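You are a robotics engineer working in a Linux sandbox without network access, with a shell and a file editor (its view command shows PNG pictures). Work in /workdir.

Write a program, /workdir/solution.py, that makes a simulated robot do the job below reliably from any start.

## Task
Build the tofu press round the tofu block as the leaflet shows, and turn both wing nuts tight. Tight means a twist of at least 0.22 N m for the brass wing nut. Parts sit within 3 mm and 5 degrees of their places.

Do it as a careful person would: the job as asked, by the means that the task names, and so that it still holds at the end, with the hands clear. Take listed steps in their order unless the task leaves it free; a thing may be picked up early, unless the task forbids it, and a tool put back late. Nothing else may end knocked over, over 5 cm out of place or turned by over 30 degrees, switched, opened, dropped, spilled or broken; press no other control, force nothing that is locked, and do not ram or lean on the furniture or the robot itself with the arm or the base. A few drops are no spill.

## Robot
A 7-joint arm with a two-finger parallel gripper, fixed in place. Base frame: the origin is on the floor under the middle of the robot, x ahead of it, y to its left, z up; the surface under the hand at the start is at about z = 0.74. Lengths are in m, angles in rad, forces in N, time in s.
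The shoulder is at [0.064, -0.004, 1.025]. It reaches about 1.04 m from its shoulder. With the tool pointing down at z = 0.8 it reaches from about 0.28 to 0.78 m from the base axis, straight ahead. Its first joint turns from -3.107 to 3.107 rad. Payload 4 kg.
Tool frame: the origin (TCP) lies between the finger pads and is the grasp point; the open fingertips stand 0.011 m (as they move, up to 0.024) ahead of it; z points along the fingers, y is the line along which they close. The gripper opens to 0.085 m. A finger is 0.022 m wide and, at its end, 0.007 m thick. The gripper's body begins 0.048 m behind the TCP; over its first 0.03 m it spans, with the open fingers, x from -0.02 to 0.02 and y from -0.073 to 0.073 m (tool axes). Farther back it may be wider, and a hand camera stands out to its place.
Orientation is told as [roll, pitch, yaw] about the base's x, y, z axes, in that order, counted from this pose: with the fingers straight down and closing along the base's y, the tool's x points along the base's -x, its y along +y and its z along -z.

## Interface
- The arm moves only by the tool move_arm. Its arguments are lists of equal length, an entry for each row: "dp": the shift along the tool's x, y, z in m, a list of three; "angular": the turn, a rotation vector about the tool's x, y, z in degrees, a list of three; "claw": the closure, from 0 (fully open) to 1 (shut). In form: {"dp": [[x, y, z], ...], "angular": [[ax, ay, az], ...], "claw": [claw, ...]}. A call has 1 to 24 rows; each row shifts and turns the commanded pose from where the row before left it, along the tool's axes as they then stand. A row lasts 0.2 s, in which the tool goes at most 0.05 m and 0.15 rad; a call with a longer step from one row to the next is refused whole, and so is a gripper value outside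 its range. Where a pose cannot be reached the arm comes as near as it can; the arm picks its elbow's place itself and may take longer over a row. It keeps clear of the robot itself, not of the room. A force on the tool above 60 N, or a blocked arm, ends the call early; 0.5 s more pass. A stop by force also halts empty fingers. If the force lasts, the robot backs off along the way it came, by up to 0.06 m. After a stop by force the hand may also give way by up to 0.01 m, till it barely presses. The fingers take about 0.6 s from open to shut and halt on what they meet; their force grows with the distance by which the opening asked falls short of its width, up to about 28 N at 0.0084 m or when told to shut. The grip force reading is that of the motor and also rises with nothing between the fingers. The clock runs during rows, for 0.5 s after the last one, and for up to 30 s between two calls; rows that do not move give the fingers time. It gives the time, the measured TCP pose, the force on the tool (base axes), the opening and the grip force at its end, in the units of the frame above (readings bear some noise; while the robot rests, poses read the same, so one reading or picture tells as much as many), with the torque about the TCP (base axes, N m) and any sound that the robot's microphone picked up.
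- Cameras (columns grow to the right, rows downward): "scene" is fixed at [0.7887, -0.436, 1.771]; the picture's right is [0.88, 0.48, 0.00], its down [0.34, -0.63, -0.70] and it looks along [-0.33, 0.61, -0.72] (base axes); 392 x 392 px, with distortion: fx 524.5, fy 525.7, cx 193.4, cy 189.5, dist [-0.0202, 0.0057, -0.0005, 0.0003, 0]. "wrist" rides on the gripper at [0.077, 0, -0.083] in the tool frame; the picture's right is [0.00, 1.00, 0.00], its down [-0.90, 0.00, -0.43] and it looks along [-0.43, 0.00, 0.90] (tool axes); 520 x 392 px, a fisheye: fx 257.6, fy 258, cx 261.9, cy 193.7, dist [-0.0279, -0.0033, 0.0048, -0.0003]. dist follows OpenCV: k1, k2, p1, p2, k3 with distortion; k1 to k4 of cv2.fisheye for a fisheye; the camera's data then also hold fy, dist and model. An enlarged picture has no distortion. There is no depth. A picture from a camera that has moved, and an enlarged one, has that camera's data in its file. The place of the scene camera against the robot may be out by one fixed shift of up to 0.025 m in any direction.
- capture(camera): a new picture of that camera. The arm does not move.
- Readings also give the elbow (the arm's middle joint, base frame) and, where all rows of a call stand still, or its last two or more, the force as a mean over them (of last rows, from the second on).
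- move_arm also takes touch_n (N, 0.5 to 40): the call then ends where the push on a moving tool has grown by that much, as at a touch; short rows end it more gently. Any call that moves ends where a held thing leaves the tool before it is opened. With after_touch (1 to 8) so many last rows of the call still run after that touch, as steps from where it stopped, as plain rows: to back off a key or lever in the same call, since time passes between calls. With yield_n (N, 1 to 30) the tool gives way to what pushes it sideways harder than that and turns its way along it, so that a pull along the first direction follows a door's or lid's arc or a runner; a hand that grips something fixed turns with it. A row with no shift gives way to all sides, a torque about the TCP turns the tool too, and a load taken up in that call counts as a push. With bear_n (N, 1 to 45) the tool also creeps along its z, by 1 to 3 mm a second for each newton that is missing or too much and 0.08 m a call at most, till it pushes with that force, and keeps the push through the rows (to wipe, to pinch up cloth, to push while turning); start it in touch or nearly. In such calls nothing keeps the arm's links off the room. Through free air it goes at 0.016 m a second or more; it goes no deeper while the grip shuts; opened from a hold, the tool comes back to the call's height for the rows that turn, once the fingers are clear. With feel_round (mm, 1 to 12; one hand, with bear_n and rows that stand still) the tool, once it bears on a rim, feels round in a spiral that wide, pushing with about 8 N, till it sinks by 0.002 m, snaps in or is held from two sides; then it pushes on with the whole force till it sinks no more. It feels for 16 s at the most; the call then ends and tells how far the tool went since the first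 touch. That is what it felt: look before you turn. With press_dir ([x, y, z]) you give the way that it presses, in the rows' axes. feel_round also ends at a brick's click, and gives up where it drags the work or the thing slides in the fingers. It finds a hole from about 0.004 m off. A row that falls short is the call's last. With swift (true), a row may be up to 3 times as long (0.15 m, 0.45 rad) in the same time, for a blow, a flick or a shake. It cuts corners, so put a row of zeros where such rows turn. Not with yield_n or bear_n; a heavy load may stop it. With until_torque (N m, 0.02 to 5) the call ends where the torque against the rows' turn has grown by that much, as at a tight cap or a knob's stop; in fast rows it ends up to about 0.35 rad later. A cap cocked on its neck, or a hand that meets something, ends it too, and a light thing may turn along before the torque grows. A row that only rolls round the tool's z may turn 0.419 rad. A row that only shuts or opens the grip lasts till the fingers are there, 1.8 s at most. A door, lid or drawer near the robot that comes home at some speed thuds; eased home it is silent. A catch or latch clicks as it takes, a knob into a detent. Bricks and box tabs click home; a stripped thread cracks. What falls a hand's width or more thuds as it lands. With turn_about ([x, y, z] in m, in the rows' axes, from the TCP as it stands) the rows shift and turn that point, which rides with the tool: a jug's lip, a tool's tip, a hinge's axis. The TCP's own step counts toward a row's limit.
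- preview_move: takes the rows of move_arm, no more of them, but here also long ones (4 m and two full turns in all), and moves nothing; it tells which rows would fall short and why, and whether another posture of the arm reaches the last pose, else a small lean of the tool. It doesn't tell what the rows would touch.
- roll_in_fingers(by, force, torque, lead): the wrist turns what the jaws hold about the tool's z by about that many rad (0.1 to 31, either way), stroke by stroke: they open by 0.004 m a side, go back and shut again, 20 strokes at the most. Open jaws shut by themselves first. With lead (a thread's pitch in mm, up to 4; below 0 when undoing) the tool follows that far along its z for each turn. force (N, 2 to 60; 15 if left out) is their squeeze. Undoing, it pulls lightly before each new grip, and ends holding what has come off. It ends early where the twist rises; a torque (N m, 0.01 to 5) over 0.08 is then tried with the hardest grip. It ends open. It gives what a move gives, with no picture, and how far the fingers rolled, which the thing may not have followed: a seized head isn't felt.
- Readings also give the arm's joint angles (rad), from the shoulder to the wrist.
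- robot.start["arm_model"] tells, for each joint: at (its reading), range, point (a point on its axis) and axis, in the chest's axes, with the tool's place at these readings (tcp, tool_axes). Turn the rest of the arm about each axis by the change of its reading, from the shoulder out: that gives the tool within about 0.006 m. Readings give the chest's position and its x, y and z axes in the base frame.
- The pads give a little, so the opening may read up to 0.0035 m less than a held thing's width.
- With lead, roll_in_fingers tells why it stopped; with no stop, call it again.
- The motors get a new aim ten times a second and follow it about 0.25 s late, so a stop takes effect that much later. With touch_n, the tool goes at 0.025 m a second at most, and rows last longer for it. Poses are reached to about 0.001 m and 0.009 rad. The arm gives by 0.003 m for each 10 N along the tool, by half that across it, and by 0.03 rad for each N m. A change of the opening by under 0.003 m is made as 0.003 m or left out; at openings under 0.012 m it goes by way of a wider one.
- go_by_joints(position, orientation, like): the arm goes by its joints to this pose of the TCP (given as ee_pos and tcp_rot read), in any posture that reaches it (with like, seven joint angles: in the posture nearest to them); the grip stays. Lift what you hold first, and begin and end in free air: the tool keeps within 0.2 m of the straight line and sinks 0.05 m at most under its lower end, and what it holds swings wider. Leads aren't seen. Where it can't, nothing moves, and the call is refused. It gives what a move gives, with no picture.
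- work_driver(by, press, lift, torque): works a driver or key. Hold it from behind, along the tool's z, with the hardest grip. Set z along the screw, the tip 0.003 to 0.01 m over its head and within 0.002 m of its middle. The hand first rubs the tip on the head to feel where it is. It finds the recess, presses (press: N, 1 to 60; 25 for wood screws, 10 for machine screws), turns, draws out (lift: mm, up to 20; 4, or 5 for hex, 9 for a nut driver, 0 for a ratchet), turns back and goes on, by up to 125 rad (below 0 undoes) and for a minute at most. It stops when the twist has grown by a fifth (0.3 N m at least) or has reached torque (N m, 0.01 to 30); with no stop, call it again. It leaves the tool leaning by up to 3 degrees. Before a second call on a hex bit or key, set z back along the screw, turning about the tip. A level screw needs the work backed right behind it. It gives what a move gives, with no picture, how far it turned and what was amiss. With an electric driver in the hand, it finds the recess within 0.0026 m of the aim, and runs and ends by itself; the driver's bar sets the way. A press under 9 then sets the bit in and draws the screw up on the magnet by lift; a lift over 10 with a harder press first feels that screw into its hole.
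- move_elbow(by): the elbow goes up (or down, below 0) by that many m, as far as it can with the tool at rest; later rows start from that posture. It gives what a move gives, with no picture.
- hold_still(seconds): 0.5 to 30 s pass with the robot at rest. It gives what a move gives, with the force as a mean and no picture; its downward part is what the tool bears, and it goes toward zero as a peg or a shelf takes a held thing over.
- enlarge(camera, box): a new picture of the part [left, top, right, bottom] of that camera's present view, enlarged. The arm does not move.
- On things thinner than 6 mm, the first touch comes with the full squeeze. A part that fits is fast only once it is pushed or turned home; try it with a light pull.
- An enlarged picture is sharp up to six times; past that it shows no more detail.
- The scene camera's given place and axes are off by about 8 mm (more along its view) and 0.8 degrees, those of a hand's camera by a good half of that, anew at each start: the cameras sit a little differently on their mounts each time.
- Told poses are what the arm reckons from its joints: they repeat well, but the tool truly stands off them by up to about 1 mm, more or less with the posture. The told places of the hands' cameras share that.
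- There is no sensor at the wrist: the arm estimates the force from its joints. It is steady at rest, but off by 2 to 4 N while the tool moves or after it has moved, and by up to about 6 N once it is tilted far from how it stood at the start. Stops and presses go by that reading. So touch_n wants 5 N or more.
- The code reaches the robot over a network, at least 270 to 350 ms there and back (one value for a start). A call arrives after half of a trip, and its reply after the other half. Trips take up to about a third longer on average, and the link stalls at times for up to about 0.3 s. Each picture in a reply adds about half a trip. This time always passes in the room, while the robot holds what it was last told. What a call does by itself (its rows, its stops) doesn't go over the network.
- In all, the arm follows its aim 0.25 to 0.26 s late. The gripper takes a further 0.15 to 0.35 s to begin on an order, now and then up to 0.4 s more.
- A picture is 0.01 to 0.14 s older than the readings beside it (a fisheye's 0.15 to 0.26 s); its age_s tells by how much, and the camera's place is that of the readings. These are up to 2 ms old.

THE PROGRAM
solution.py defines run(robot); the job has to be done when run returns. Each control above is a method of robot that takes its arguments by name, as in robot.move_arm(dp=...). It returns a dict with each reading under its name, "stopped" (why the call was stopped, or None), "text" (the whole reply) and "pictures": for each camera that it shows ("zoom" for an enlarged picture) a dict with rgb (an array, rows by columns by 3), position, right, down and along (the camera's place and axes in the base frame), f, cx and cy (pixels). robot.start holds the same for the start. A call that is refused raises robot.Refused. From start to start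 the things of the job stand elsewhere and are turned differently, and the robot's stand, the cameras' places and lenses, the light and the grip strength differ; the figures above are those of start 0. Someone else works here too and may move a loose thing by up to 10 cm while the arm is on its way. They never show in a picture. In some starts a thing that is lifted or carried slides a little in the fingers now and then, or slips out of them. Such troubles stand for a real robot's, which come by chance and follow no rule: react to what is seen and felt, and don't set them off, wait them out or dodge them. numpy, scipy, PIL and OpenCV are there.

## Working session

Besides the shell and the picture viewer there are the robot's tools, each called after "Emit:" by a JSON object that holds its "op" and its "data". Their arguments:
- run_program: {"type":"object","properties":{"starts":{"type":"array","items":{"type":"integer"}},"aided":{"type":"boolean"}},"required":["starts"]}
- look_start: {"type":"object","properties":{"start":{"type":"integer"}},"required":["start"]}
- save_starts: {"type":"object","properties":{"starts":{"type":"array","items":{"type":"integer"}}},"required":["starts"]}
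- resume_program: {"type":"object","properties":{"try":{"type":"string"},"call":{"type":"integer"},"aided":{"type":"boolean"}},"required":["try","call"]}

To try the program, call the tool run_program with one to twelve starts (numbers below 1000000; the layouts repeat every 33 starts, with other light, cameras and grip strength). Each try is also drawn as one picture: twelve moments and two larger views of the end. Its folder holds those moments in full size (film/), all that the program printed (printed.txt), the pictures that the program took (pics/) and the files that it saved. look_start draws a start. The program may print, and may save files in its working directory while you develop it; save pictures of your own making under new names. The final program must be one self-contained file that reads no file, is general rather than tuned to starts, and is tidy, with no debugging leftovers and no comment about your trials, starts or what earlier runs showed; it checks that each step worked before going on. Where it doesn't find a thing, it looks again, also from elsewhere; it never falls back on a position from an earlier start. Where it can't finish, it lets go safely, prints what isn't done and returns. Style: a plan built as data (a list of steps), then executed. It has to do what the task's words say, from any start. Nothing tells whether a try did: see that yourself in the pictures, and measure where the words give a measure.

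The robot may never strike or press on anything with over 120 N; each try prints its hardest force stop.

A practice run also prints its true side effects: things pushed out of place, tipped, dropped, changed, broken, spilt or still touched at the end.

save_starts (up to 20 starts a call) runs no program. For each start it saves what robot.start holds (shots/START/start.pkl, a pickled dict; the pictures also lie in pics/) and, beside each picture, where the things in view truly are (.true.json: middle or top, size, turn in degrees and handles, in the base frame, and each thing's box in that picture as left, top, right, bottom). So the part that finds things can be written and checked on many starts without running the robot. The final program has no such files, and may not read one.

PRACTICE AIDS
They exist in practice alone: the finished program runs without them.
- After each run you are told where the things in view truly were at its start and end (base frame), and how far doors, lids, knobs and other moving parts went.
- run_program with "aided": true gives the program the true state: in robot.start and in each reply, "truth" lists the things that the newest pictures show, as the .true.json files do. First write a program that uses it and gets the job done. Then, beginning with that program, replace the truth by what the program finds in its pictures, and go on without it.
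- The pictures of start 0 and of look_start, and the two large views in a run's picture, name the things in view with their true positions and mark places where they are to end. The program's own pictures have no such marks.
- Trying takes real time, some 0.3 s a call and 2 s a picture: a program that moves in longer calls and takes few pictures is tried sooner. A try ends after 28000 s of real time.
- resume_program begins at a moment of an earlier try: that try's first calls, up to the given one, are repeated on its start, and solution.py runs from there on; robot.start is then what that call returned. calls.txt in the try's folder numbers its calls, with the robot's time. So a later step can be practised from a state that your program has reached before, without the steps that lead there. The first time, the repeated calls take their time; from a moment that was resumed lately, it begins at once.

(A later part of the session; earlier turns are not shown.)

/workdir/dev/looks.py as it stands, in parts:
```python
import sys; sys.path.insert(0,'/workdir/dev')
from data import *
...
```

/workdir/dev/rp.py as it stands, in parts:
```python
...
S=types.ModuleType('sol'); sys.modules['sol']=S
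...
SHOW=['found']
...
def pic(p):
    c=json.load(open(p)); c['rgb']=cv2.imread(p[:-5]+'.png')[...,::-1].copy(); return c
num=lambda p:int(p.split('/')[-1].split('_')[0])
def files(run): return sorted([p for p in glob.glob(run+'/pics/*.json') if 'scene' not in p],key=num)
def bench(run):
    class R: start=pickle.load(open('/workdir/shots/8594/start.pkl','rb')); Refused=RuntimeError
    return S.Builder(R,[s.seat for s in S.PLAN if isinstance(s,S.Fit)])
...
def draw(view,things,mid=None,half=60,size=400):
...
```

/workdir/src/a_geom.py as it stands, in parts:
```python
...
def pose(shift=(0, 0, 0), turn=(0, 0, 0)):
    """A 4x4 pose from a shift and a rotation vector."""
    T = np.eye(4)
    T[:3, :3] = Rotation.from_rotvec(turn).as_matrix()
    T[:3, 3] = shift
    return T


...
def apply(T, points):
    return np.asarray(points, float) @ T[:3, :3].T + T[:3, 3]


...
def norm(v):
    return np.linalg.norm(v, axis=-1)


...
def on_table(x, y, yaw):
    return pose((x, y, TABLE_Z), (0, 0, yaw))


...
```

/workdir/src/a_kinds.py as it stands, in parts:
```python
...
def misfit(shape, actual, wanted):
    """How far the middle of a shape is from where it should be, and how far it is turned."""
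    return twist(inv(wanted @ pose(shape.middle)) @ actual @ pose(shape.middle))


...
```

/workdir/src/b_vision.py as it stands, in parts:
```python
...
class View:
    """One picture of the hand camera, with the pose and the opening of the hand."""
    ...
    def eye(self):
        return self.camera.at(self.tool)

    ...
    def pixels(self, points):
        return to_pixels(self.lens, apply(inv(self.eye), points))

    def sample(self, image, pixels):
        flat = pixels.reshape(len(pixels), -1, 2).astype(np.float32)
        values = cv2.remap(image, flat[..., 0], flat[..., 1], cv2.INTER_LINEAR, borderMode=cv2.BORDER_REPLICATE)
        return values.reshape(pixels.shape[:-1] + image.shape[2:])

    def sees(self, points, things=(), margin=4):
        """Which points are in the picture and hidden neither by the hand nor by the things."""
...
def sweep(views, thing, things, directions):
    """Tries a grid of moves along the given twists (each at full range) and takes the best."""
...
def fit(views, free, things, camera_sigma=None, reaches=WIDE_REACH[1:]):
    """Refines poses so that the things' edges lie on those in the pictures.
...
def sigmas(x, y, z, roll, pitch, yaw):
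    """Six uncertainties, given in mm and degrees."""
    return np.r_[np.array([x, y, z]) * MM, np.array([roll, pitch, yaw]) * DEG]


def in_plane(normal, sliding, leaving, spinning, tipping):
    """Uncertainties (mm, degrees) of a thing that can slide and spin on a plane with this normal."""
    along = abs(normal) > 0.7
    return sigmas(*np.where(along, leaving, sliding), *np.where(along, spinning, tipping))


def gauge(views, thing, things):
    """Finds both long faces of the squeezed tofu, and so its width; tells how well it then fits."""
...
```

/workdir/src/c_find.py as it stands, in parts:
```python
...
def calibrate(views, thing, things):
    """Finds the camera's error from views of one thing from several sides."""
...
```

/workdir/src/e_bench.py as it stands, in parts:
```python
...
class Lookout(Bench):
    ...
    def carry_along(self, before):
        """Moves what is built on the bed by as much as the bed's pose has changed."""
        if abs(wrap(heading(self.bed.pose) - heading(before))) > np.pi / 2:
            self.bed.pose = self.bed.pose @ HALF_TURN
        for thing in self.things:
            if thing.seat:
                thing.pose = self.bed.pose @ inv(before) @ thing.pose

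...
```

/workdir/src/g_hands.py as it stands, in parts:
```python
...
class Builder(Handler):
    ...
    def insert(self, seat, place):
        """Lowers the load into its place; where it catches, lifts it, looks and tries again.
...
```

View /tmp/h.png

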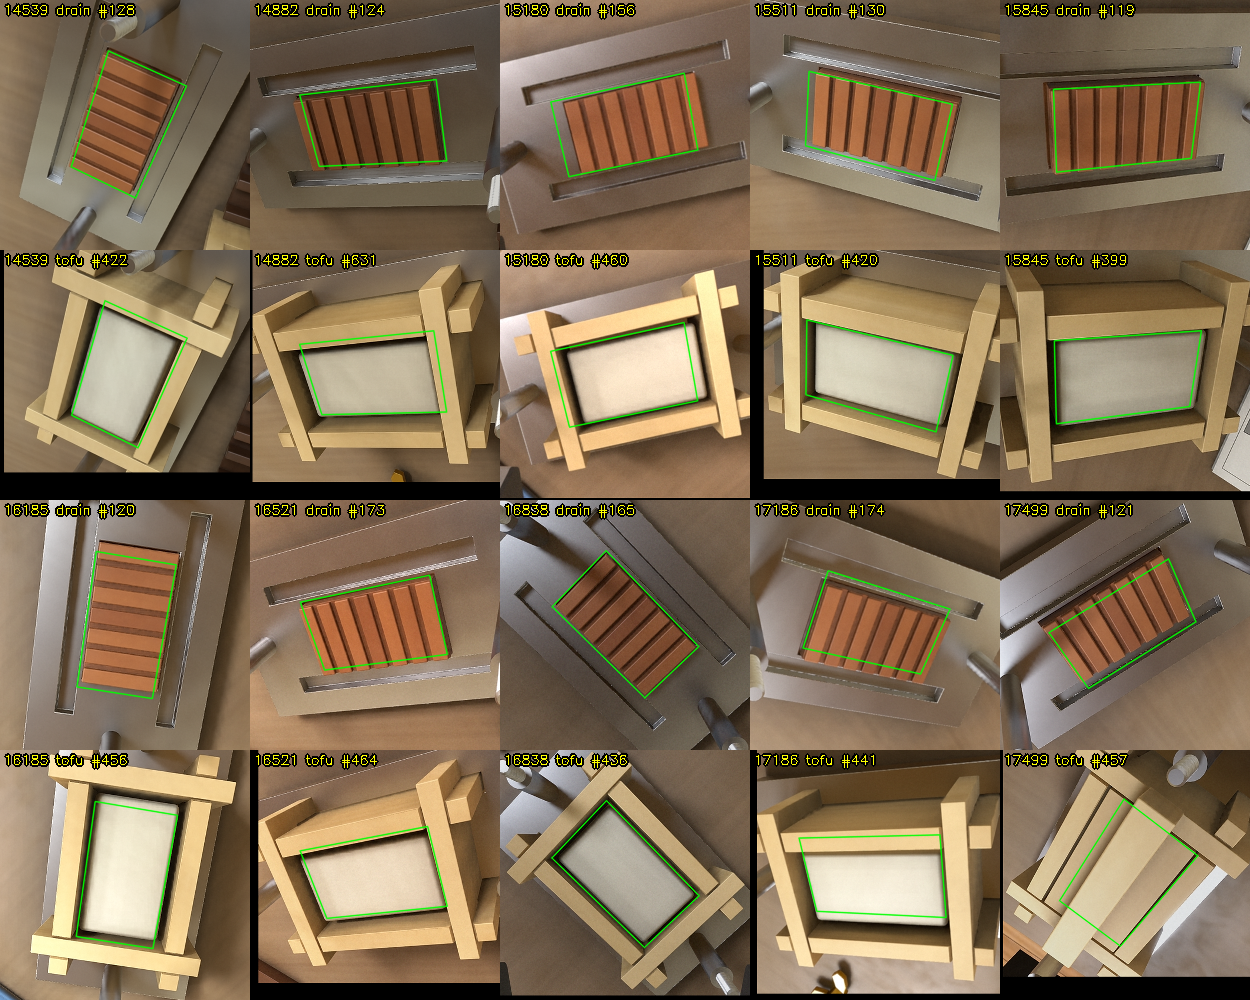

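```bash
cd /workdir; ls runs/073_start15845 runs/073_start15845/film; ls runs/073_start15845/pics | grep -v -E "zoom|wrist" | head; sed -n 1,169p src/a_kinds.py; sed -n 1,60p src/f_plan.py
```

```text
runs/073_start15845:
calls.txt
film
film.png
pics
printed.txt
solution.py

runs/073_start15845/film:
00_0s.png
01_63s.png
02_137s.png
03_215s.png
04_339s.png
05_516s.png
06_791s.png
07_987s.png
08_1216s.png
09_1499s.png
10_1843s.png
11_2167s.png
000_scene.json
000_scene.png


# ---------------------------------------------------------------- the parts and how they can be held

@dataclass(frozen=True, eq=False)
class Grip:
    """The tool's pose on a part, the part's width there, and how ill that grip suits it."""
    tool: np.ndarray
    width: float
    cost: float = 0.0

    def askew(self, angle):
        """The tool's pose if it is tipped sideways about the pads, so that the part must tip to meet them."""
        pads = shift(z=fingertip(self.width) - 5 * MM)
        return self.tool @ pads @ turn(x=angle) @ inv(pads)


def grips_from_above(width, tips, offset=0, lean=0, axes=SAME, cost=0.0):
    """Both grips with the fingertips `tips` mm over the underside, moved and leant towards the camera."""
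    return [Grip(side @ axes @ shift(-offset * MM, 0, tips * MM) @ turn(y=-lean * DEG) @ DOWN
                 @ shift(z=-fingertip(width * MM)), width * MM, cost) for side in (SAME, HALF_TURN)]


def grips_all_round(shape, low, high, axis):
    """Grips on two opposite faces of a box (mm) in a shape, from every side, with enough of the pads on them."""
    middle, half = np.add(high, low) / 2, np.subtract(high, low) / 2
    width, flat = 2 * half[axis] * MM, [k for k in range(3) if k != axis]
    axes = (turn(z=np.pi / 2), SAME, turn(x=np.pi / 2))[axis]
    pad = np.array(list(itertools.product(np.arange(-10.5, 11), [0], np.arange(-34.5, 0))))
    centre, needed, grips = shape.middle / MM - middle, min(60, 2 * np.prod(half[flat])), []
    for angle, side in itertools.product(np.arange(0, 360, 15) * DEG, (SAME, HALF_TURN)):
        frame = axes @ turn(y=angle) @ side
        ahead, short = np.sign(frame[:3, 2] + 1e-6), 2 + 11 * abs(frame[:3, 0])
        deepest = ahead * centre + shape.size / 2 / MM - short
        depths = [np.unique(np.minimum([7 - h, h + 6, h - short[k], *(d for d in range(-32, 33, 16) if abs(d) < h)],
                                       deepest[k]).round()) if k != axis else [0] for k, h in enumerate(half)]
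        for tips in ahead * list(itertools.product(*depths)):
            points = (apply(frame, pad) + tips)[:, flat]
            touching = points[(abs(points) < half[flat]).all(1)]
            if len(touching) >= needed:
                cost = 3 * needed / len(touching) + norm(touching.mean(0) - centre[flat]) / 25
                grips.append(Grip(shift(*(middle + tips) * MM) @ frame @ shift(z=-fingertip(width)), width, cost))
    return grips


def wing_pinches():
    """Grips on a nut's wing tips, at every lean and as deep as the table allows in each of its rests."""
    grips, leans = [], np.arange(-60, 61, 7.5) * DEG
    for angle, lean, side in itertools.product(np.arange(4) * np.pi / 2, leans, (SAME, HALF_TURN)):
        rest, slope = turn(x=angle), np.array([abs(np.sin(lean)), np.cos(lean)])
        room = rest[2, :3] @ WING_TIPS - apply(rest, NUT.points)[:, 2].min() - 1.4 * MM
        across = min(11 * MM, room / slope.sum())
        depth = min((room - across * slope[0]) / slope[1], 17 * MM)
        tool = (shift(*WING_TIPS) @ inv(rest) @ QUARTER_TURN @ side @ turn(y=lean) @ DOWN
                @ shift(np.sign(lean) * (11 * MM - across), 0, depth - fingertip(WING_SPAN)))
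        grips.append(Grip(tool, WING_SPAN, 12 * MM / depth))
    return grips


class GripSet:
    def __init__(self, grips):
        self.all = grips
        self.tools, self.costs = np.array([g.tool for g in grips]), np.array([g.cost for g in grips])
        self.corners = np.array([hand(g.width).corners for g in grips])


@dataclass(frozen=True, eq=False)
class Kind:
    """A sort of thing: `grips` serve to fit it, `pinches` to move it or turn it over."""
    name: str
    shape: Shape
    material: str
    count: int = 1
    grips: tuple = ()
    pinches: tuple = ()
    rests: tuple = (SAME,)
    reversible: bool = False
    soft: bool = False
    stand: "Kind" = None

    def fitting(self):
        return GripSet(self.grips)

    def handling(self):
        grips = [g for pinch in self.pinches for g in grips_all_round(self.shape, *pinch)]
        grips += wing_pinches() if self.shape is NUT else []
        return GripSet(self.grips + [g for g in grips if hand(g.width + 3 * MM).distance(
            apply(inv(g.tool), self.shape.points)).min() > 0])

    def resting(self, rest, x, y, yaw):
        """The pose with its middle over x, y, lying on the table in that way."""
        T = turn(z=yaw) @ rest @ pose(-self.shape.middle)
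        return shift(x, y, TABLE_Z - apply(T, self.shape.points)[:, 2].min()) @ T


ON_FACE, ON_END, OVER = turn(x=np.pi / 2), turn(y=np.pi / 2), turn(x=np.pi)
QUARTER_TURN = turn(z=np.pi / 2)

ANY_SIDE = (SAME, ON_END, ON_FACE, OVER)

PRESS_BED = Kind("press bed", BED, "steel")
BOARD_RACK = Kind("rack", RACK, "dark wood")
TOFU_DISH = Kind("dish", DISH, "blue")
LEAFLET_STAND = Kind("leaflet", LEAFLET, "white")
DRAIN_BOARD = Kind("drain board", DRAIN, "red wood", 1, grips_from_above(52, 5, 18, -15),
                   [((-45, -26, 0), (45, 26, 14), 1), ((-45, -26, 0), (45, 26, 14), 2)], ANY_SIDE)
TOFU_BLOCK = Kind("tofu", TOFU, "white", 1, grips_from_above(52, 7),
                  [((-44, -26, 0), (44, 26, 40), 1), ((-44, -26, 0), (44, 26, 40), 2)], ANY_SIDE[:3],
                  reversible=True, soft=True, stand=TOFU_DISH)
LONG_BOARD = Kind("long board", LONG, "pale wood", 2, grips_from_above(12, 53, 9),
                  [((-47, -6, 0), (47, 6, 68), 1), ((-47, -6, 0), (47, 6, 68), 2)], ANY_SIDE, stand=BOARD_RACK)
SHORT_BOARD = Kind("short board", SHORT, "pale wood", 2,
                   grips_from_above(12, 44, 15, 12) + grips_from_above(12, 44, -15, -12, cost=0.7),
                   [((-54, -6, 30), (54, 6, 60), 1), ((-29, -6, 0), (29, 6, 60), 1), ((-29, -6, 0), (29, 6, 60), 2)],
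                   ANY_SIDE, stand=BOARD_RACK)
PRESS_LID = Kind("lid", LID, "pale wood", 1, grips_from_above(22, 12),
                 [((-61, -11, 8), (61, 11, 30), 1), ((-46, -28.5, 0), (46, 28.5, 8), 1),
                  ((-46, -11, 0), (46, 11, 30), 2)], (SAME, ON_END, OVER))
CROSS_BAR = Kind("cross bar", BAR, "dark wood", 1, grips_from_above(28, 3),
                 [((-80, -14, 0), (80, 14, 14), 1), ((-80, -14, 0), (80, 14, 14), 2)], (SAME, ON_FACE), reversible=True)
WING_NUT = Kind("wing nut", NUT, "brass", 2,
                [grip for lean in (0, -13, -22)
                 for grip in grips_from_above(46, 2 - lean / 5, 0, lean, QUARTER_TURN, abs(lean) / 15)],
                [((-3, -9, 0), (3, 9, 12.5), 1)], (ON_FACE, SAME, OVER))
SCENE = (PRESS_BED, LEAFLET_STAND, TOFU_BLOCK, DRAIN_BOARD, CROSS_BAR, PRESS_LID, LONG_BOARD, SHORT_BOARD,
         WING_NUT, BOARD_RACK, TOFU_DISH)


@dataclass(frozen=True, eq=False)
class Seat:
    """A part's place in the bed's frame; it starts to go in `entry` above that, one end first if `snug`."""
    name: str
    kind: Kind
    place: np.ndarray
    entry: float
    snug: bool = False

    @property
    def places(self):
        return [self.place @ turn(z=angle * DEG) for angle in range(0, 360, 30 if self.kind is WING_NUT else 180)]

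    @property
    def slack(self):
        return sigmas(2, 2, 11, 8, 8, 180) if self.kind is WING_NUT else sigmas(2.2, 2.2, 2.2, 3.5, 3.5, 3.5)


def misfit(shape, actual, wanted):
    """How far the middle of a shape is from where it should be, and how far it is turned."""
    return twist(inv(wanted @ pose(shape.middle)) @ actual @ pose(shape.middle))


class Thing:
    """One thing. Its pose is None while unknown, and in the tool frame while it is held.

    A soft thing that has been `squeezed` may be narrower than its shape says.
    """

    def __init__(self, kind, place=None):
        self.kind, self.name, self.shape, self.pose = kind, kind.name, kind.shape, place
        self.held, self.seat, self.tight, self.squeezed, self.misses = False, None, False, False, 0

    @property
    def middle(self):
        return apply(self.pose, self.shape.middle)

    def resembles(self, other):
        return other is self or self.kind.material == other.kind.material == "pale wood"


# ---------------------------------------------------------------- choosing grips

ROOM, LITTLE_ROOM = 9 * MM, 4 * MM
HOVER = 0.06
MOST_TIP = 3 * DEG
SKEWS = (5, -5, 10, -10, 16, -16)


def gap(opening, tool, things):
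    """The least distance between the hand and the things, which are given as (shape, pose)."""
    body, least = hand(opening), np.inf
    for shape, T in things:
        least = min(least, shape.distance(apply(inv(T) @ tool, body.points)).min(),
                    body.distance(apply(inv(tool) @ T, shape.points)).min())
    return least


@dataclass
class Move:
    """How to take a part (a grip, the tool's pose on it, the fingers' room), and where to: a target or a rest."""
    part: Thing
    grip: Grip
    approach: np.ndarray
    room: float
    to: np.ndarray
    final: bool
    cost: float


def way_out(tool):
    """The direction nearest to straight up in which the fingers slide along what they hold."""
    return unit(UP - tool[2, 1] * tool[:3, 1])


class Planner:
    """Finds grips that take a part to its place, by way of the table where no single grip does."""

    def __init__(self, bench, part):
        self.kin, self.rim, self.barred, self.width = bench.kin, bench.rim, bench.barred, bench.width
        self.part, self.kind = part, part.kind
        others = [t for t in bench.things if t is not part]
        self.relief, self.bare_relief = Relief(others), Relief(others, 1.5 * MM)
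        self.surroundings = [Relief([t for t in others if not t.seat and t is not bench.bed], margin)
                             for margin in (3 * MM, 7 * MM, 12 * MM)]
        self.spots = list(self.relief.free_spots(self.kin.shoulder[:2], bench.rim, bench.where(part)[:3, 3]))

    def effort(self, tools):
        """How awkward poses are for the arm; infinite where they, or the way up, are out of reach."""
        q = self.kin.joints(tools)
        effort = (q[..., 6] / 2.6) ** 4 + (q[..., 4] / 1.5) ** 2 + (q[..., 5] / 1.9) ** 6 + (0.3 / q[..., 3]) ** 2
        effort += (self.kin.overswing(tools) / 0.15) ** 4
        above = lifted(tools, HOVER + 0.02)
        swerve = norm((self.kin.within_reach(above) - above)[..., :2, 3])
        free = np.isfinite(effort) & (swerve < 0.025) & self.kin.reaches(self.kin.within_reach(lifted(tools, 0.16)))
        return np.where(free, effort + swerve / 0.02, np.inf)

    def efforts(self, T, tools, corners):
        """The effort of each of the tool's poses on the part at T, if it keeps the hand over the table."""
```

```bash
cd /workdir; cat > dev/tofu.py <<'E'
"""Measures the tofu and the drain board against the bed in a try's own review pictures, with the camera calibrated."""
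import sys; sys.path.insert(0,'/workdir/dev')
from rp import *
SHOW[:]=[]
n=int(sys.argv[1]); bx,by,a=eval(sys.argv[2])[n]; run=sorted(glob.glob(f'/workdir/runs/*_start{n}'))[-1]
b=bench(run); fs=files(run); V=lambda p:S.View(pic(p),b.camera,0.085)
wr=[p for p in fs if 'wrist' in p]; zo=[p for p in fs if 'zoom' in p]
# the mount as told in this try
c0=pic(wr[0]); import re
bed=b.bed; bed.pose=S.on_table(bx,by,np.radians(a))
S.calibrate([V(p) for p in zo[:5]+wr[1:7]],bed,[bed]); bed0=bed.pose
seats=b.seats[:6]; parts=[]
for s in seats:
    t=next(t for t in b.things if t.kind is s.kind and t not in parts); parts.append(t)
ws={num(p) for p in wr}; rev=[p for p in zo[5:] if num(p)-1 in ws]
groups=[]
for p in rev:
    if groups and num(p)-num(groups[-1][-1])<9: groups[-1].append(p)
    else: groups.append([p])
out=[];tiles=[]
for g in groups:
    views=[V(p) for p in g]
    top=S.apply(bed0,np.array([[x,y,0.072] for x in np.linspace(-.03,.03,7) for y in np.linspace(-.015,.015,5)]))
    ok=[v.sees(top).all() for v in views]
    if not all(ok): continue
    px=np.vstack([v.sample(v.rgb,v.pixels(top)) for v in views])
    if ((px.min(1)>0.74*px.max(1))&(px.max(1)>120)).mean()<0.9: continue
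    out.append((g,views))
for label,(g,views),k in (('placed',out[0],2),('walled',out[-1],6)):
    bed.pose=bed0
    for t in parts: t.pose=None
    for s,t in zip(seats[:k],parts): t.pose,t.seat,t.shape=bed.pose@s.place,s,t.kind.shape
    before=bed.pose; sh=S.fit(views,{bed:S.in_plane(S.UP,2,.3,2,.1)},b.things,reaches=S.WIDE_REACH)[bed][0]; b.carry_along(before)
    t=parts[1]; S.sweep(views,t,b.things,[S.sigmas(5,0,0,0,0,0),S.sigmas(0,4,0,0,0,0)]); t.squeezed=True
    s2=S.gauge(views,t,b.things); s2=S.fit(views,{t:S.sigmas(2,2,.5,.5,.5,2)},b.things)[t][0]
    m=S.misfit(t.shape,t.pose,bed.pose@seats[1].place)*[1e3,1e3,1e3,57.3,57.3,57.3]
    print(n,label,num(g[0]),'bed %.2f tofu %.2f width %.1f'%(sh,s2,t.shape.size[1]*1e3),m.round(1),'off %.1f'%np.linalg.norm(m[:3]),flush=True)
    v=min(views,key=lambda v:v.eye[2,2]); tile=draw(v,[t],t.middle+[0,0,.02],half=min(v.lens['rgb'].shape[:2])*0.33,size=250)
    cv2.putText(tile,f'{n} {label}',(3,14),0,0.45,(0,0,0),3); cv2.putText(tile,f'{n} {label}',(3,14),0,0.45,(0,255,255),1); tiles.append(tile)
cv2.imwrite(f'/tmp/tofu_{n}.png',np.vstack(tiles))
E
B="$(python3 /tmp/chk.py | tail -1)"; nproc; time (echo 14539 14882 15180 15511 15845 16185 16521 16838 17186 17499 | xargs -n1 -P4 sh -c 'OMP_NUM_THREADS=1 python3 dev/tofu.py $1 "$0" 2>&1 | tail -3' "$B")
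```

```text
2
14539 placed 179 bed 0.94 tofu 0.95 width 52.0 [-1.5 -0.3  0.1 -0.4 -0.2 -0.2] off 1.5
14539 walled 407 bed 0.82 tofu 0.79 width 52.0 [-1.4 -0.1 -0.4 -0.3 -0.4  0. ] off 1.5
15511 placed 183 bed 0.92 tofu 0.91 width 52.0 [-0.6  0.6  0.4 -0.5 -0.2  0.1] off 0.9
15511 walled 404 bed 0.82 tofu 0.94 width 52.0 [ 0.3  0.2 -0.3  0.7 -0.3  0.3] off 0.5
15180 placed 211 bed 0.77 tofu 0.92 width 52.0 [ 0.8 -0.2 -0.5 -0.1 -0.4 -0.3] off 0.9
15180 walled 448 bed 0.76 tofu 0.90 width 51.0 [ 1.5 -0.5 -0.1 -0.   0.2 -0.4] off 1.5
14882 placed 190 bed 0.89 tofu 0.94 width 48.0 [-1.6  0.1 -0.1  0.8  0.1 -0.3] off 1.7
14882 walled 617 bed 0.87 tofu 0.95 width 52.0 [-1.8 -2.  -0.1  1.1 -0.  -0.1] off 2.7
15845 placed 171 bed 0.91 tofu 0.94 width 52.0 [ 1.8 -0.7 -0.   0.1  0.2 -0.2] off 1.9
15845 walled 399 bed 0.82 tofu 0.86 width 52.0 [ 2.3  0.1  0.4  0.2 -0.1 -0.1] off 2.3
16185 placed 172 bed 0.88 tofu 0.81 width 52.0 [ 0.1  1.7 -0.7 -0.3  0.  -0.5] off 1.8
16185 walled 456 bed 0.90 tofu 1.00 width 52.0 [-0.2  1.1 -0.5  0.  -0.5 -0.1] off 1.2
16838 placed 212 bed 0.89 tofu 0.96 width 52.0 [ 0.5  0.2 -0.1  0.6  0.4 -0.1] off 0.6
16838 walled 423 bed 0.93 tofu 0.94 width 52.0 [ 0.5  0.  -0.5  0.4  0.2 -0.2] off 0.7
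16521 placed 228 bed 0.82 tofu 0.81 width 49.5 [-0.2 -0.5 -0.2  0.8  0.2  0.1] off 0.5
16521 walled 450 bed 0.92 tofu 0.90 width 48.2 [-0.   0.4 -0.7 -0.2 -0.4 -0.1] off 0.8
17499 placed 180 bed 0.99 tofu 0.97 width 52.0 [-1.5  1.4 -0.5 -0.2 -0.2  0.1] off 2.1
17499 walled 392 bed 0.85 tofu 0.97 width 49.5 [-1.5  0.3 -0.3  0.9 -0.2  0.1] off 1.5
17186 placed 225 bed 0.94 tofu 0.95 width 52.0 [-0.2  1.4 -0.3 -0.3  0.3 -0.1] off 1.4
17186 walled 428 bed 0.68 tofu 0.88 width 47.5 [-0.4 -0.6  0.  -0.1  0.6 -0.1] off 0.7
real	0m18.935s
user	0m35.617s
sys	0m1.388s
```

```bash
cd /workdir; python3 -c "
import cv2,numpy as np
t=[cv2.imread(f'/tmp/tofu_{n}.png') for n in (14539,14882,15180,15511,15845,16185,16521,16838,17186,17499)]
cv2.imwrite('/tmp/t.png',np.vstack([np.hstack(t[:5]),np.hstack(t[5:])]))
ims=[]
for n in (14539,14882,15180,15511,15845,16185,16521,16838,17186,17499):
    f=cv2.imread(f'runs/073_start{n}/film.png'); c=cv2.resize(f[600:1000,0:1280],(640,200),interpolation=cv2.INTER_AREA); cv2.putText(c,str(n),(3,14),0,0.5,(0,255,255),1); ims.append(c)
cv2.imwrite('/tmp/e.png',np.vstack([np.hstack(ims[i:i+2]) for i in range(0,10,2)]))
"
```

```text
(no output)
```

View /tmp/t.png

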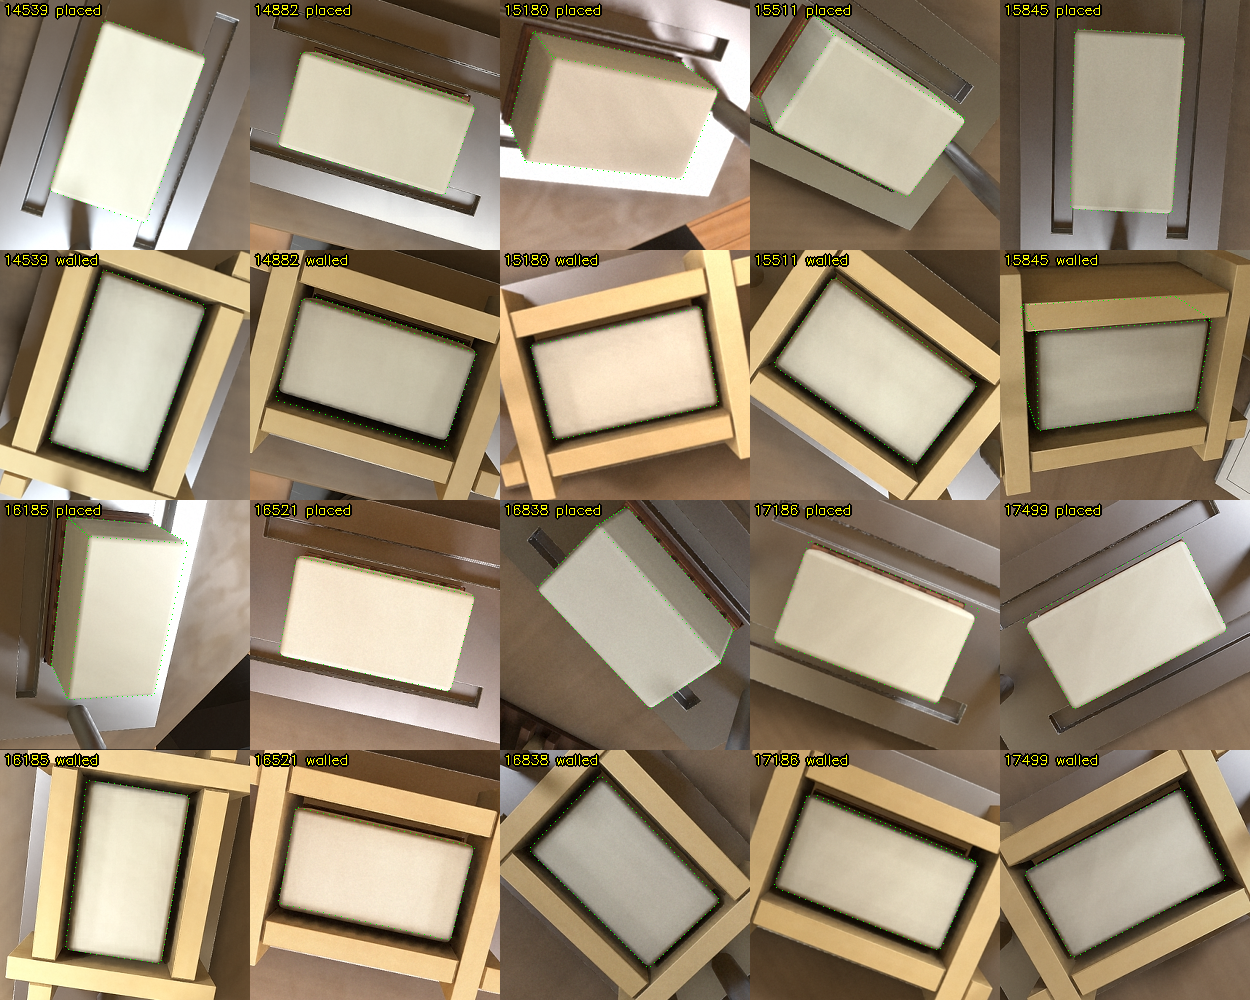

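View /tmp/e.png

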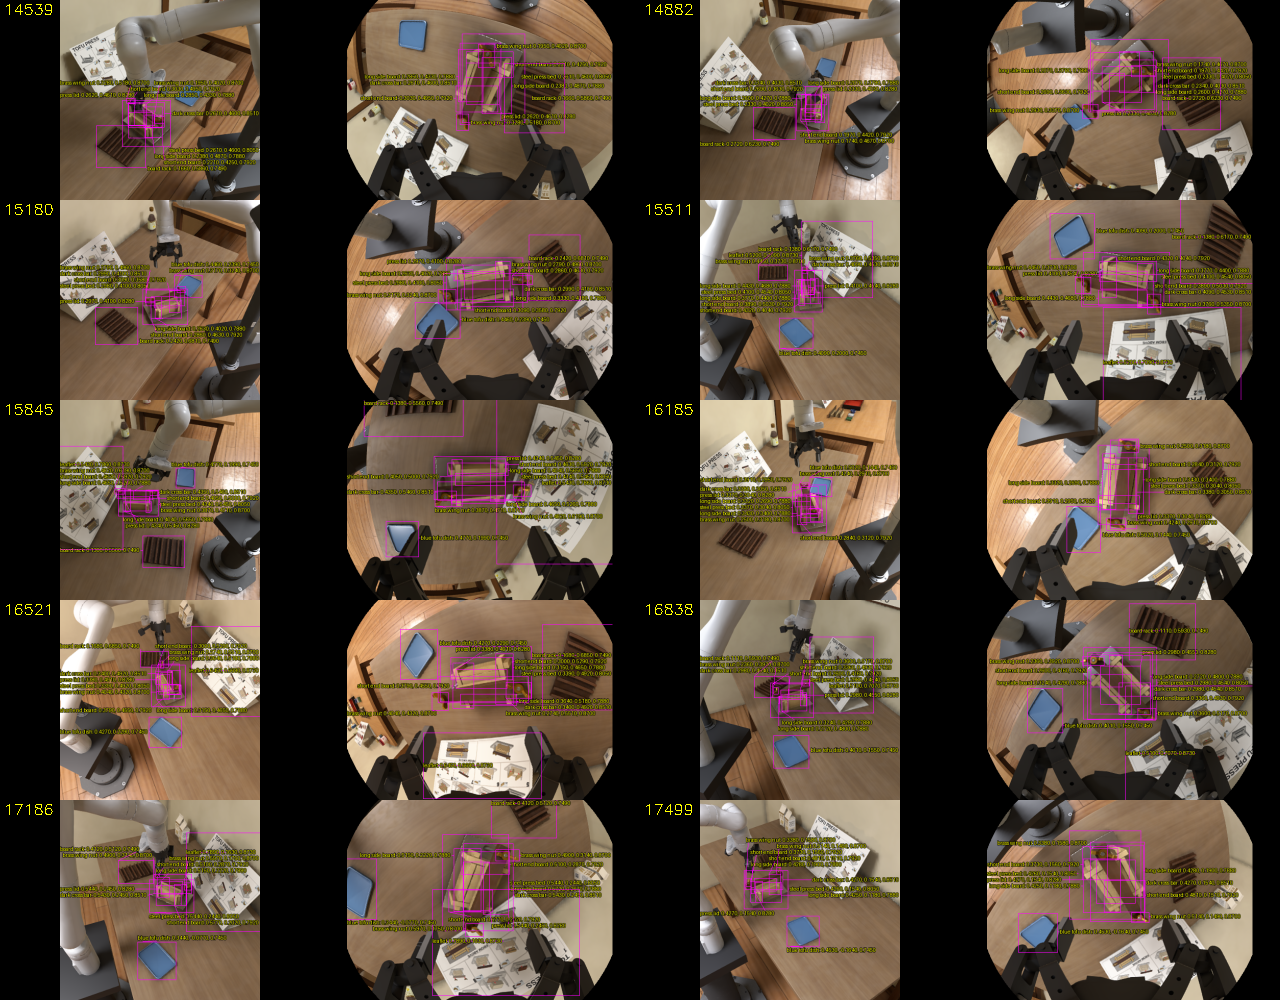

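```bash
cd /workdir; sed -n 1,191p src/d_arm.py; for n in 15511 17186; do echo == $n; sed -n '128,215p' runs/073_start$n/calls.txt | cut -c1-170 | grep -v -E "enlarge|capture" | head -50; done
```

```text
# ---------------------------------------------------------------- the arm

MOST_SWING = 1.5
NO_GRIP, SLACK_GRIP = 0.6, 1.8


class Kinematics:
    """The arm with its elbow up, as two links and a ball wrist. Past MOST_SWING it nears the robot's mast."""

    def __init__(self, start):
        model = start["arm_model"]
        points, axes = np.array(model["point"]), np.array(model["axis"])
        self.limits = np.array(model["range"])
        self.shoulder = np.array(start["chest position"]) + [*points[0, :2], points[1, 2]]
        self.upper = abs((points[3] - points[1]) @ axes[2])
        self.fore = abs((points[5] - points[3]) @ axes[4])
        self.hand = abs((np.array(model["tcp"]) - points[5]) @ axes[6])
        self.near, self.far = self.span(self.limits[3, 1] - 0.06), self.span(0.25)

    def span(self, elbow):
        return np.sqrt(self.upper ** 2 + self.fore ** 2 + 2 * self.upper * self.fore * np.cos(elbow))

    def wrist(self, tool):
        return tool[..., :3, 3] - self.hand * tool[..., :3, 2] - self.shoulder

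    def bends(self, wrist):
        """The shoulder's swing and lean and the elbow's angle that bring the wrist nearest to a place."""
        span = np.clip(norm(wrist), self.near, self.far)
        elbow = np.arccos((span ** 2 - self.upper ** 2 - self.fore ** 2) / (2 * self.upper * self.fore))
        lean = np.arctan2(norm(wrist[..., :2]), wrist[..., 2]) - np.arcsin(self.fore * np.sin(elbow) / span)
        return np.arctan2(wrist[..., 1], wrist[..., 0]), lean, elbow

    def joints(self, tool, like=(0, 0, 0, 0, 0, 0.15, 0)):
        """The joint angles for one tool pose or many, with the wrist bent as in `like`; NaN where out of reach."""
        wrist = self.wrist(tool)
        swing, lean, elbow = self.bends(wrist)
        side = np.stack([-np.sin(swing), np.cos(swing), 0 * swing], -1)
        along = np.stack([np.sin(lean + elbow) * np.cos(swing), np.sin(lean + elbow) * np.sin(swing),
                          np.cos(lean + elbow)], -1)
        R = np.stack([np.cross(side, along), side, along], -2) @ tool[..., :3, :3]
        likeness = R[..., :2, 2] @ [np.cos(like[4]), -np.sin(like[4])] + 2 * (1 - R[..., 2, 2] ** 2) * np.sin(like[5])
        way = np.where(likeness > 0, 1, -1)
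        q = np.stack([swing, lean, 0 * swing, elbow, -np.arctan2(way * R[..., 1, 2], way * R[..., 0, 2]),
                      way * np.arccos(np.clip(R[..., 2, 2], -1, 1)),
                      np.arctan2(way * R[..., 2, 1], way * R[..., 2, 0])], -1)
        free = ((q > self.limits[:, 0] + 0.05) & (q < self.limits[:, 1] - 0.05)).all(-1)
        free &= (abs(norm(wrist) - self.span(elbow)) < 1e-6) & (abs(q[..., 6]) < self.limits[6, 1] - 0.15)
        return np.where(free[..., None], q, np.nan)

    def overswing(self, tool):
        """How far past MOST_SWING the shoulder has to turn for a pose."""
        return np.maximum(self.bends(self.wrist(tool))[0] - MOST_SWING, 0)

    def reaches(self, tool):
        return np.isfinite(self.joints(tool)[..., 0])

    def tool(self, q):
        elbow = pose(self.shoulder) @ turn(z=q[0]) @ turn(y=q[1]) @ shift(z=self.upper) @ turn(y=q[3])
        return (elbow @ shift(z=self.fore) @ turn(z=-q[4]) @ turn(y=q[5]) @ turn(z=np.pi - q[6])
                @ shift(z=self.hand))

    def tool_at(self, q, place):
        """The tool's pose at a place, with the wrist's joints as they are in q."""
        q = q.copy()
        for _ in range(10):
            tool = self.tool(q)
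            tool[:3, 3] = place
            q[[0, 1, 3]] = (q[[0, 1, 3]] + self.bends(self.wrist(tool))) / 2
        return tool

    def within_reach(self, tool, radius=np.inf):
        """The pose, moved level towards or away from the shoulder as far as the arm needs."""
        wrist = self.wrist(tool)
        out = norm(wrist[..., :2])
        least, most = (np.sqrt(np.maximum(span ** 2 - wrist[..., 2] ** 2, 0.03)) for span in (self.near, self.far))
        moved = tool.copy()
        moved[..., :2, 3] += unit(wrist[..., :2]) * (np.clip(np.minimum(out, radius), least, most) - out)[..., None]
        return moved

    def tipped(self, tool, pivot, angle):
        """The pose, tipped about a point so that the wrist comes nearer to the shoulder."""
        axis = unit(np.cross(pivot - self.shoulder, UP))
        return shift(*pivot) @ turn(*axis * angle) @ shift(*-pivot) @ tool


def between(a, b, count):
    """Poses on the straight way from a to b, without a itself."""
    move = twist(inv(a) @ b)
    return [a @ pose(move[:3] * t, move[3:] * t) for t in np.arange(1, count + 1) / count]


def row_count(a, b, step, angle):
    move = twist(inv(a) @ b)
    return max(1, int(np.ceil(max(norm(move[:3]) / step, norm(move[3:]) / angle))))


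class Arm:
    """Moves and readings. Rows count from the commanded pose, `aim`, which the tool keeps near.

    While the arm is `astray` its posture may be an awkward one, from which rows cannot be trusted to arrive.
    """
    PLAY = np.r_[np.full(3, 0.5 * MM), np.full(3, 0.25 * DEG)]
    STILL = np.zeros(6)

    def __init__(self, robot):
        self.robot, self.kin, self.claw = robot, Kinematics(robot.start), 0.0
        self.dropped, self.astray = False, True
        self.read(robot.start)
        self.aim, self.way = self.tool, [self.tool]

    def read(self, reply):
        self.tool = pose(reply["ee_pos"], Rotation.from_euler("xyz", reply["tcp_rot"]).as_rotvec()) @ DOWN
        self.opening, self.squeeze = reply["opening"], reply["gripper_force"]
        self.angles = np.array(reply["joint angles"])
        self.force = np.array(reply.get("mean force", reply["wrist_force"]))
        self.torque = np.array(reply["wrist_torque"])
        self.stopped = reply["stopped"]
        self.dropped |= "left the tool" in (self.stopped or "")

    def send(self, rows, **options):
        """Runs rows given as twists; False if they were stopped early."""
        for part in batches(np.array(rows), 24):
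            self.read(self.robot.move_arm(dp=part[:, :3].tolist(), angular=(part[:, 3:] / DEG).tolist(),
                                          claw=[self.claw] * len(part), **options))
            if self.stopped:
                self.aim = self.tool
                self.astray |= "robot's body" in self.stopped
                return False
            for row in part:
                self.aim = self.aim @ pose(row[:3], row[3:])
            if not options and (abs(twist(inv(self.tool) @ self.aim)) > 20 * self.PLAY).any():
                self.aim, self.stopped, self.astray = self.tool, "it fell short of its aim", True
                return False
        if not options:
            ahead = np.clip(twist(inv(self.tool) @ self.aim), -self.PLAY, self.PLAY)
            self.aim = self.tool @ pose(ahead[:3], ahead[3:])
        return True

    def follow(self, poses, step=0.03, angle=7 * DEG, **options):
        self.way = way = [self.aim]
        for goal in poses:
            way += between(way[-1], goal, row_count(way[-1], goal, step, angle))
        return self.send([twist(inv(a) @ b) for a, b in zip(way, way[1:])] + [self.STILL] * 2, **options)

    def rest_of_way(self):
        """The poses of the last way followed that still lie ahead of the tool."""
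        gaps = [norm(twist(inv(self.tool) @ T) / self.PLAY) for T in self.way[:-1]]
        return self.way[np.argmin(gaps) + 1:]

    def rest(self, seconds=0.5):
        self.read(self.robot.hold_still(seconds=seconds))

    def grip(self, opening):
        self.claw = float(np.clip(1 - opening / WIDEST, 0, 1))
        self.send([self.STILL])
        self.dropped = False

    def steady_squeeze(self):
        """The grip force as a mean of several readings, once the fingers have come to rest."""
        openings, squeezes = [], []
        for _ in range(12):
            self.rest()
            openings, squeezes = openings[-3:] + [self.opening], squeezes[-3:] + [self.squeeze]
            if len(openings) == 4 and np.ptp(openings) < 0.8 * MM:
                break
        note("  squeeze", np.array(openings) * 1000, np.array(squeezes))
        return np.mean(squeezes)

    def grip_softly(self, width):
        """Shuts on a soft thing just far enough to bear it, farther only if the grip is slack; False if it missed."""
        self.grip(width + 2 * MM)
        for give in (7 * MM, 10.2 * MM):
            self.grip(width - give)
            squeeze = self.steady_squeeze()
            if squeeze > SLACK_GRIP:
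                break
        return squeeze > NO_GRIP

    def take_posture(self, goal, joints):
        """Goes to a pose in free air by the joints, ending near the given ones."""
        self.astray = False
        try:
            self.read(self.robot.go_by_joints(
                position=goal[:3, 3].tolist(), like=joints.tolist(),
                orientation=Rotation.from_matrix((goal @ DOWN)[:3, :3]).as_euler("xyz").tolist()))
        except self.robot.Refused:
            return False
        self.aim = self.tool if self.stopped else goal
        return True
== 15511
128 309.8 s go_by_joints
129 311.6 s move_arm
134 316.5 s move_arm
137 319.5 s move_arm
138 321.1 s move_arm
141 324.1 s move_arm
142 326.3 s move_arm
143 328.2 s move_arm
144 329.6 s move_arm
145 335.0 s move_arm
146 340.2 s move_arm
147 345.3 s move_arm
148 346.8 s move_arm
149 349.7 s go_by_joints
150 351.2 s move_arm
153 356.6 s move_arm
154 360.9 s move_arm
155 365.1 s move_arm
156 366.6 s move_arm
157 369.2 s go_by_joints
158 370.7 s move_arm
161 376.9 s move_arm
162 381.7 s move_arm
163 383.2 s move_arm
164 385.3 s go_by_joints
165 386.8 s move_arm
168 391.7 s move_arm
169 396.6 s move_arm
170 398.2 s move_arm
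173 401.1 s move_arm
174 404.6 s move_arm
175 406.1 s move_arm
176 408.9 s move_arm
179 414.3 s move_arm
180 416.3 s move_arm
185 421.3 s move_arm
188 424.3 s move_arm
189 426.1 s move_arm
192 429.7 s move_arm
193 431.4 s move_arm
194 433.7 s move_arm
195 435.4 s move_arm
196 437.4 s move_arm
197 442.8 s move_arm
198 448.1 s move_arm
199 453.1 s move_arm
200 454.6 s move_arm
201 458.1 s go_by_joints
202 459.6 s move_arm
205 464.9 s move_arm
== 17186
128 289.1 s move_arm
129 290.6 s move_arm
130 292.8 s move_arm
131 294.6 s move_arm
132 296.0 s move_arm
133 299.5 s move_arm
134 300.9 s move_arm
137 306.0 s move_arm
138 310.2 s move_arm
139 314.5 s move_arm
140 315.9 s move_arm
141 318.1 s go_by_joints
142 319.6 s move_arm
145 324.4 s move_arm
146 325.8 s move_arm
149 330.4 s move_arm
150 334.2 s move_arm
151 337.8 s move_arm
152 339.3 s move_arm
153 341.4 s go_by_joints
154 343.2 s move_arm
156 345.3 s move_arm
157 348.6 s move_arm
158 350.0 s move_arm
159 351.5 s move_arm
160 352.9 s hold_still
161 354.2 s hold_still
162 355.5 s hold_still
163 356.9 s hold_still
164 358.1 s move_arm
165 359.6 s hold_still
166 360.8 s hold_still
167 362.1 s hold_still
168 363.5 s hold_still
169 365.9 s move_arm
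172 371.7 s move_arm
173 373.6 s move_arm
178 378.2 s move_arm
181 380.9 s move_arm
182 382.5 s move_arm
185 385.3 s move_arm
186 387.5 s move_arm
187 389.3 s move_arm
188 391.0 s move_arm
189 394.6 s move_arm
190 396.1 s move_arm
193 401.2 s move_arm
194 405.4 s move_arm
195 409.6 s move_arm
196 411.1 s move_arm
```

```bash
cd /workdir; cmp solution.py runs/073_start15511/solution.py && echo "same as tested"; head -30 solution.py; grep -n "#" solution.py | head -40; grep -n -i -E "start [0-9]|trial|earlier run|debug|TODO" solution.py; grep -n "print(" solution.py
```

```text
same as tested
"""Builds the tofu press as its leaflet shows and turns both wing nuts tight.

Parts are found by colour, then measured by fitting the edges of their shapes to the hand
camera's pictures. The job is the list PLAN at the end of this file; each step is checked.
"""
import collections
import functools
import itertools
from dataclasses import dataclass

import cv2
import numpy as np
from scipy import ndimage
from scipy.optimize import least_squares
from scipy.spatial import ConvexHull
from scipy.spatial.distance import cdist
from scipy.spatial.transform import Rotation

MM = 1e-3
DEG = np.pi / 180
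TABLE_Z = 0.74
WIDEST = 0.0853
UP = np.array([0.0, 0.0, 1.0])


class Trouble(Exception):
    """Something did not go as it should; the step may be tried again."""


# ---------------------------------------------------------------- poses
30:# ---------------------------------------------------------------- poses
103:# ---------------------------------------------------------------- shapes
289:# ---------------------------------------------------------------- the parts and how they can be held
458:# ---------------------------------------------------------------- pictures and edge fitting
730:# ---------------------------------------------------------------- finding things
732:# Brightness, redness and yellowness against the table's, in shade and in light.
1035:# ---------------------------------------------------------------- the arm
1225:# ---------------------------------------------------------------- looking and moving among the things
1598:# ---------------------------------------------------------------- choosing grips
1817:# ---------------------------------------------------------------- taking, putting down and fitting
2113:# ---------------------------------------------------------------- turning the wing nuts
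2239:# ---------------------------------------------------------------- the plan
2110:            print(f"The {part.name} does not sit right yet.")
2235:        print(f"A wing nut is down on the bar with a twist of {reached:.2f} N m.")
2336:            print(f"While {pending[0].title}: {error}.")
2349:            print(f"While withdrawing: {error}.")
2359:    print("Not done: " + "; ".join(undone) + "." if undone else "The press is built and both wing nuts are tight.")
```

```bash
cd /workdir; for n in 14539 14882 15180 15511 15845 16185 16521 16838 17186 17499; do echo -n "$n: "; awk '$1<260{ if($4=="hold_still"){ if(!r) s=$1; r++ } else if(r){ printf "%d(x%d) ", s, r; r=0 } }' runs/073_start$n/calls.txt; echo; done; kill $(cat /tmp/mem.pid) 2>/dev/null
```

```text
14539: 117(x4) 
14882: 113(x4) 118(x4) 
15180: 142(x4) 147(x4) 
15511: 118(x4) 
15845: 110(x4) 
16185: 110(x4) 118(x4) 
16521: 156(x6) 
16838: 149(x4) 
17186: 160(x4) 165(x4) 
17499: 114(x4) 119(x4) 
```

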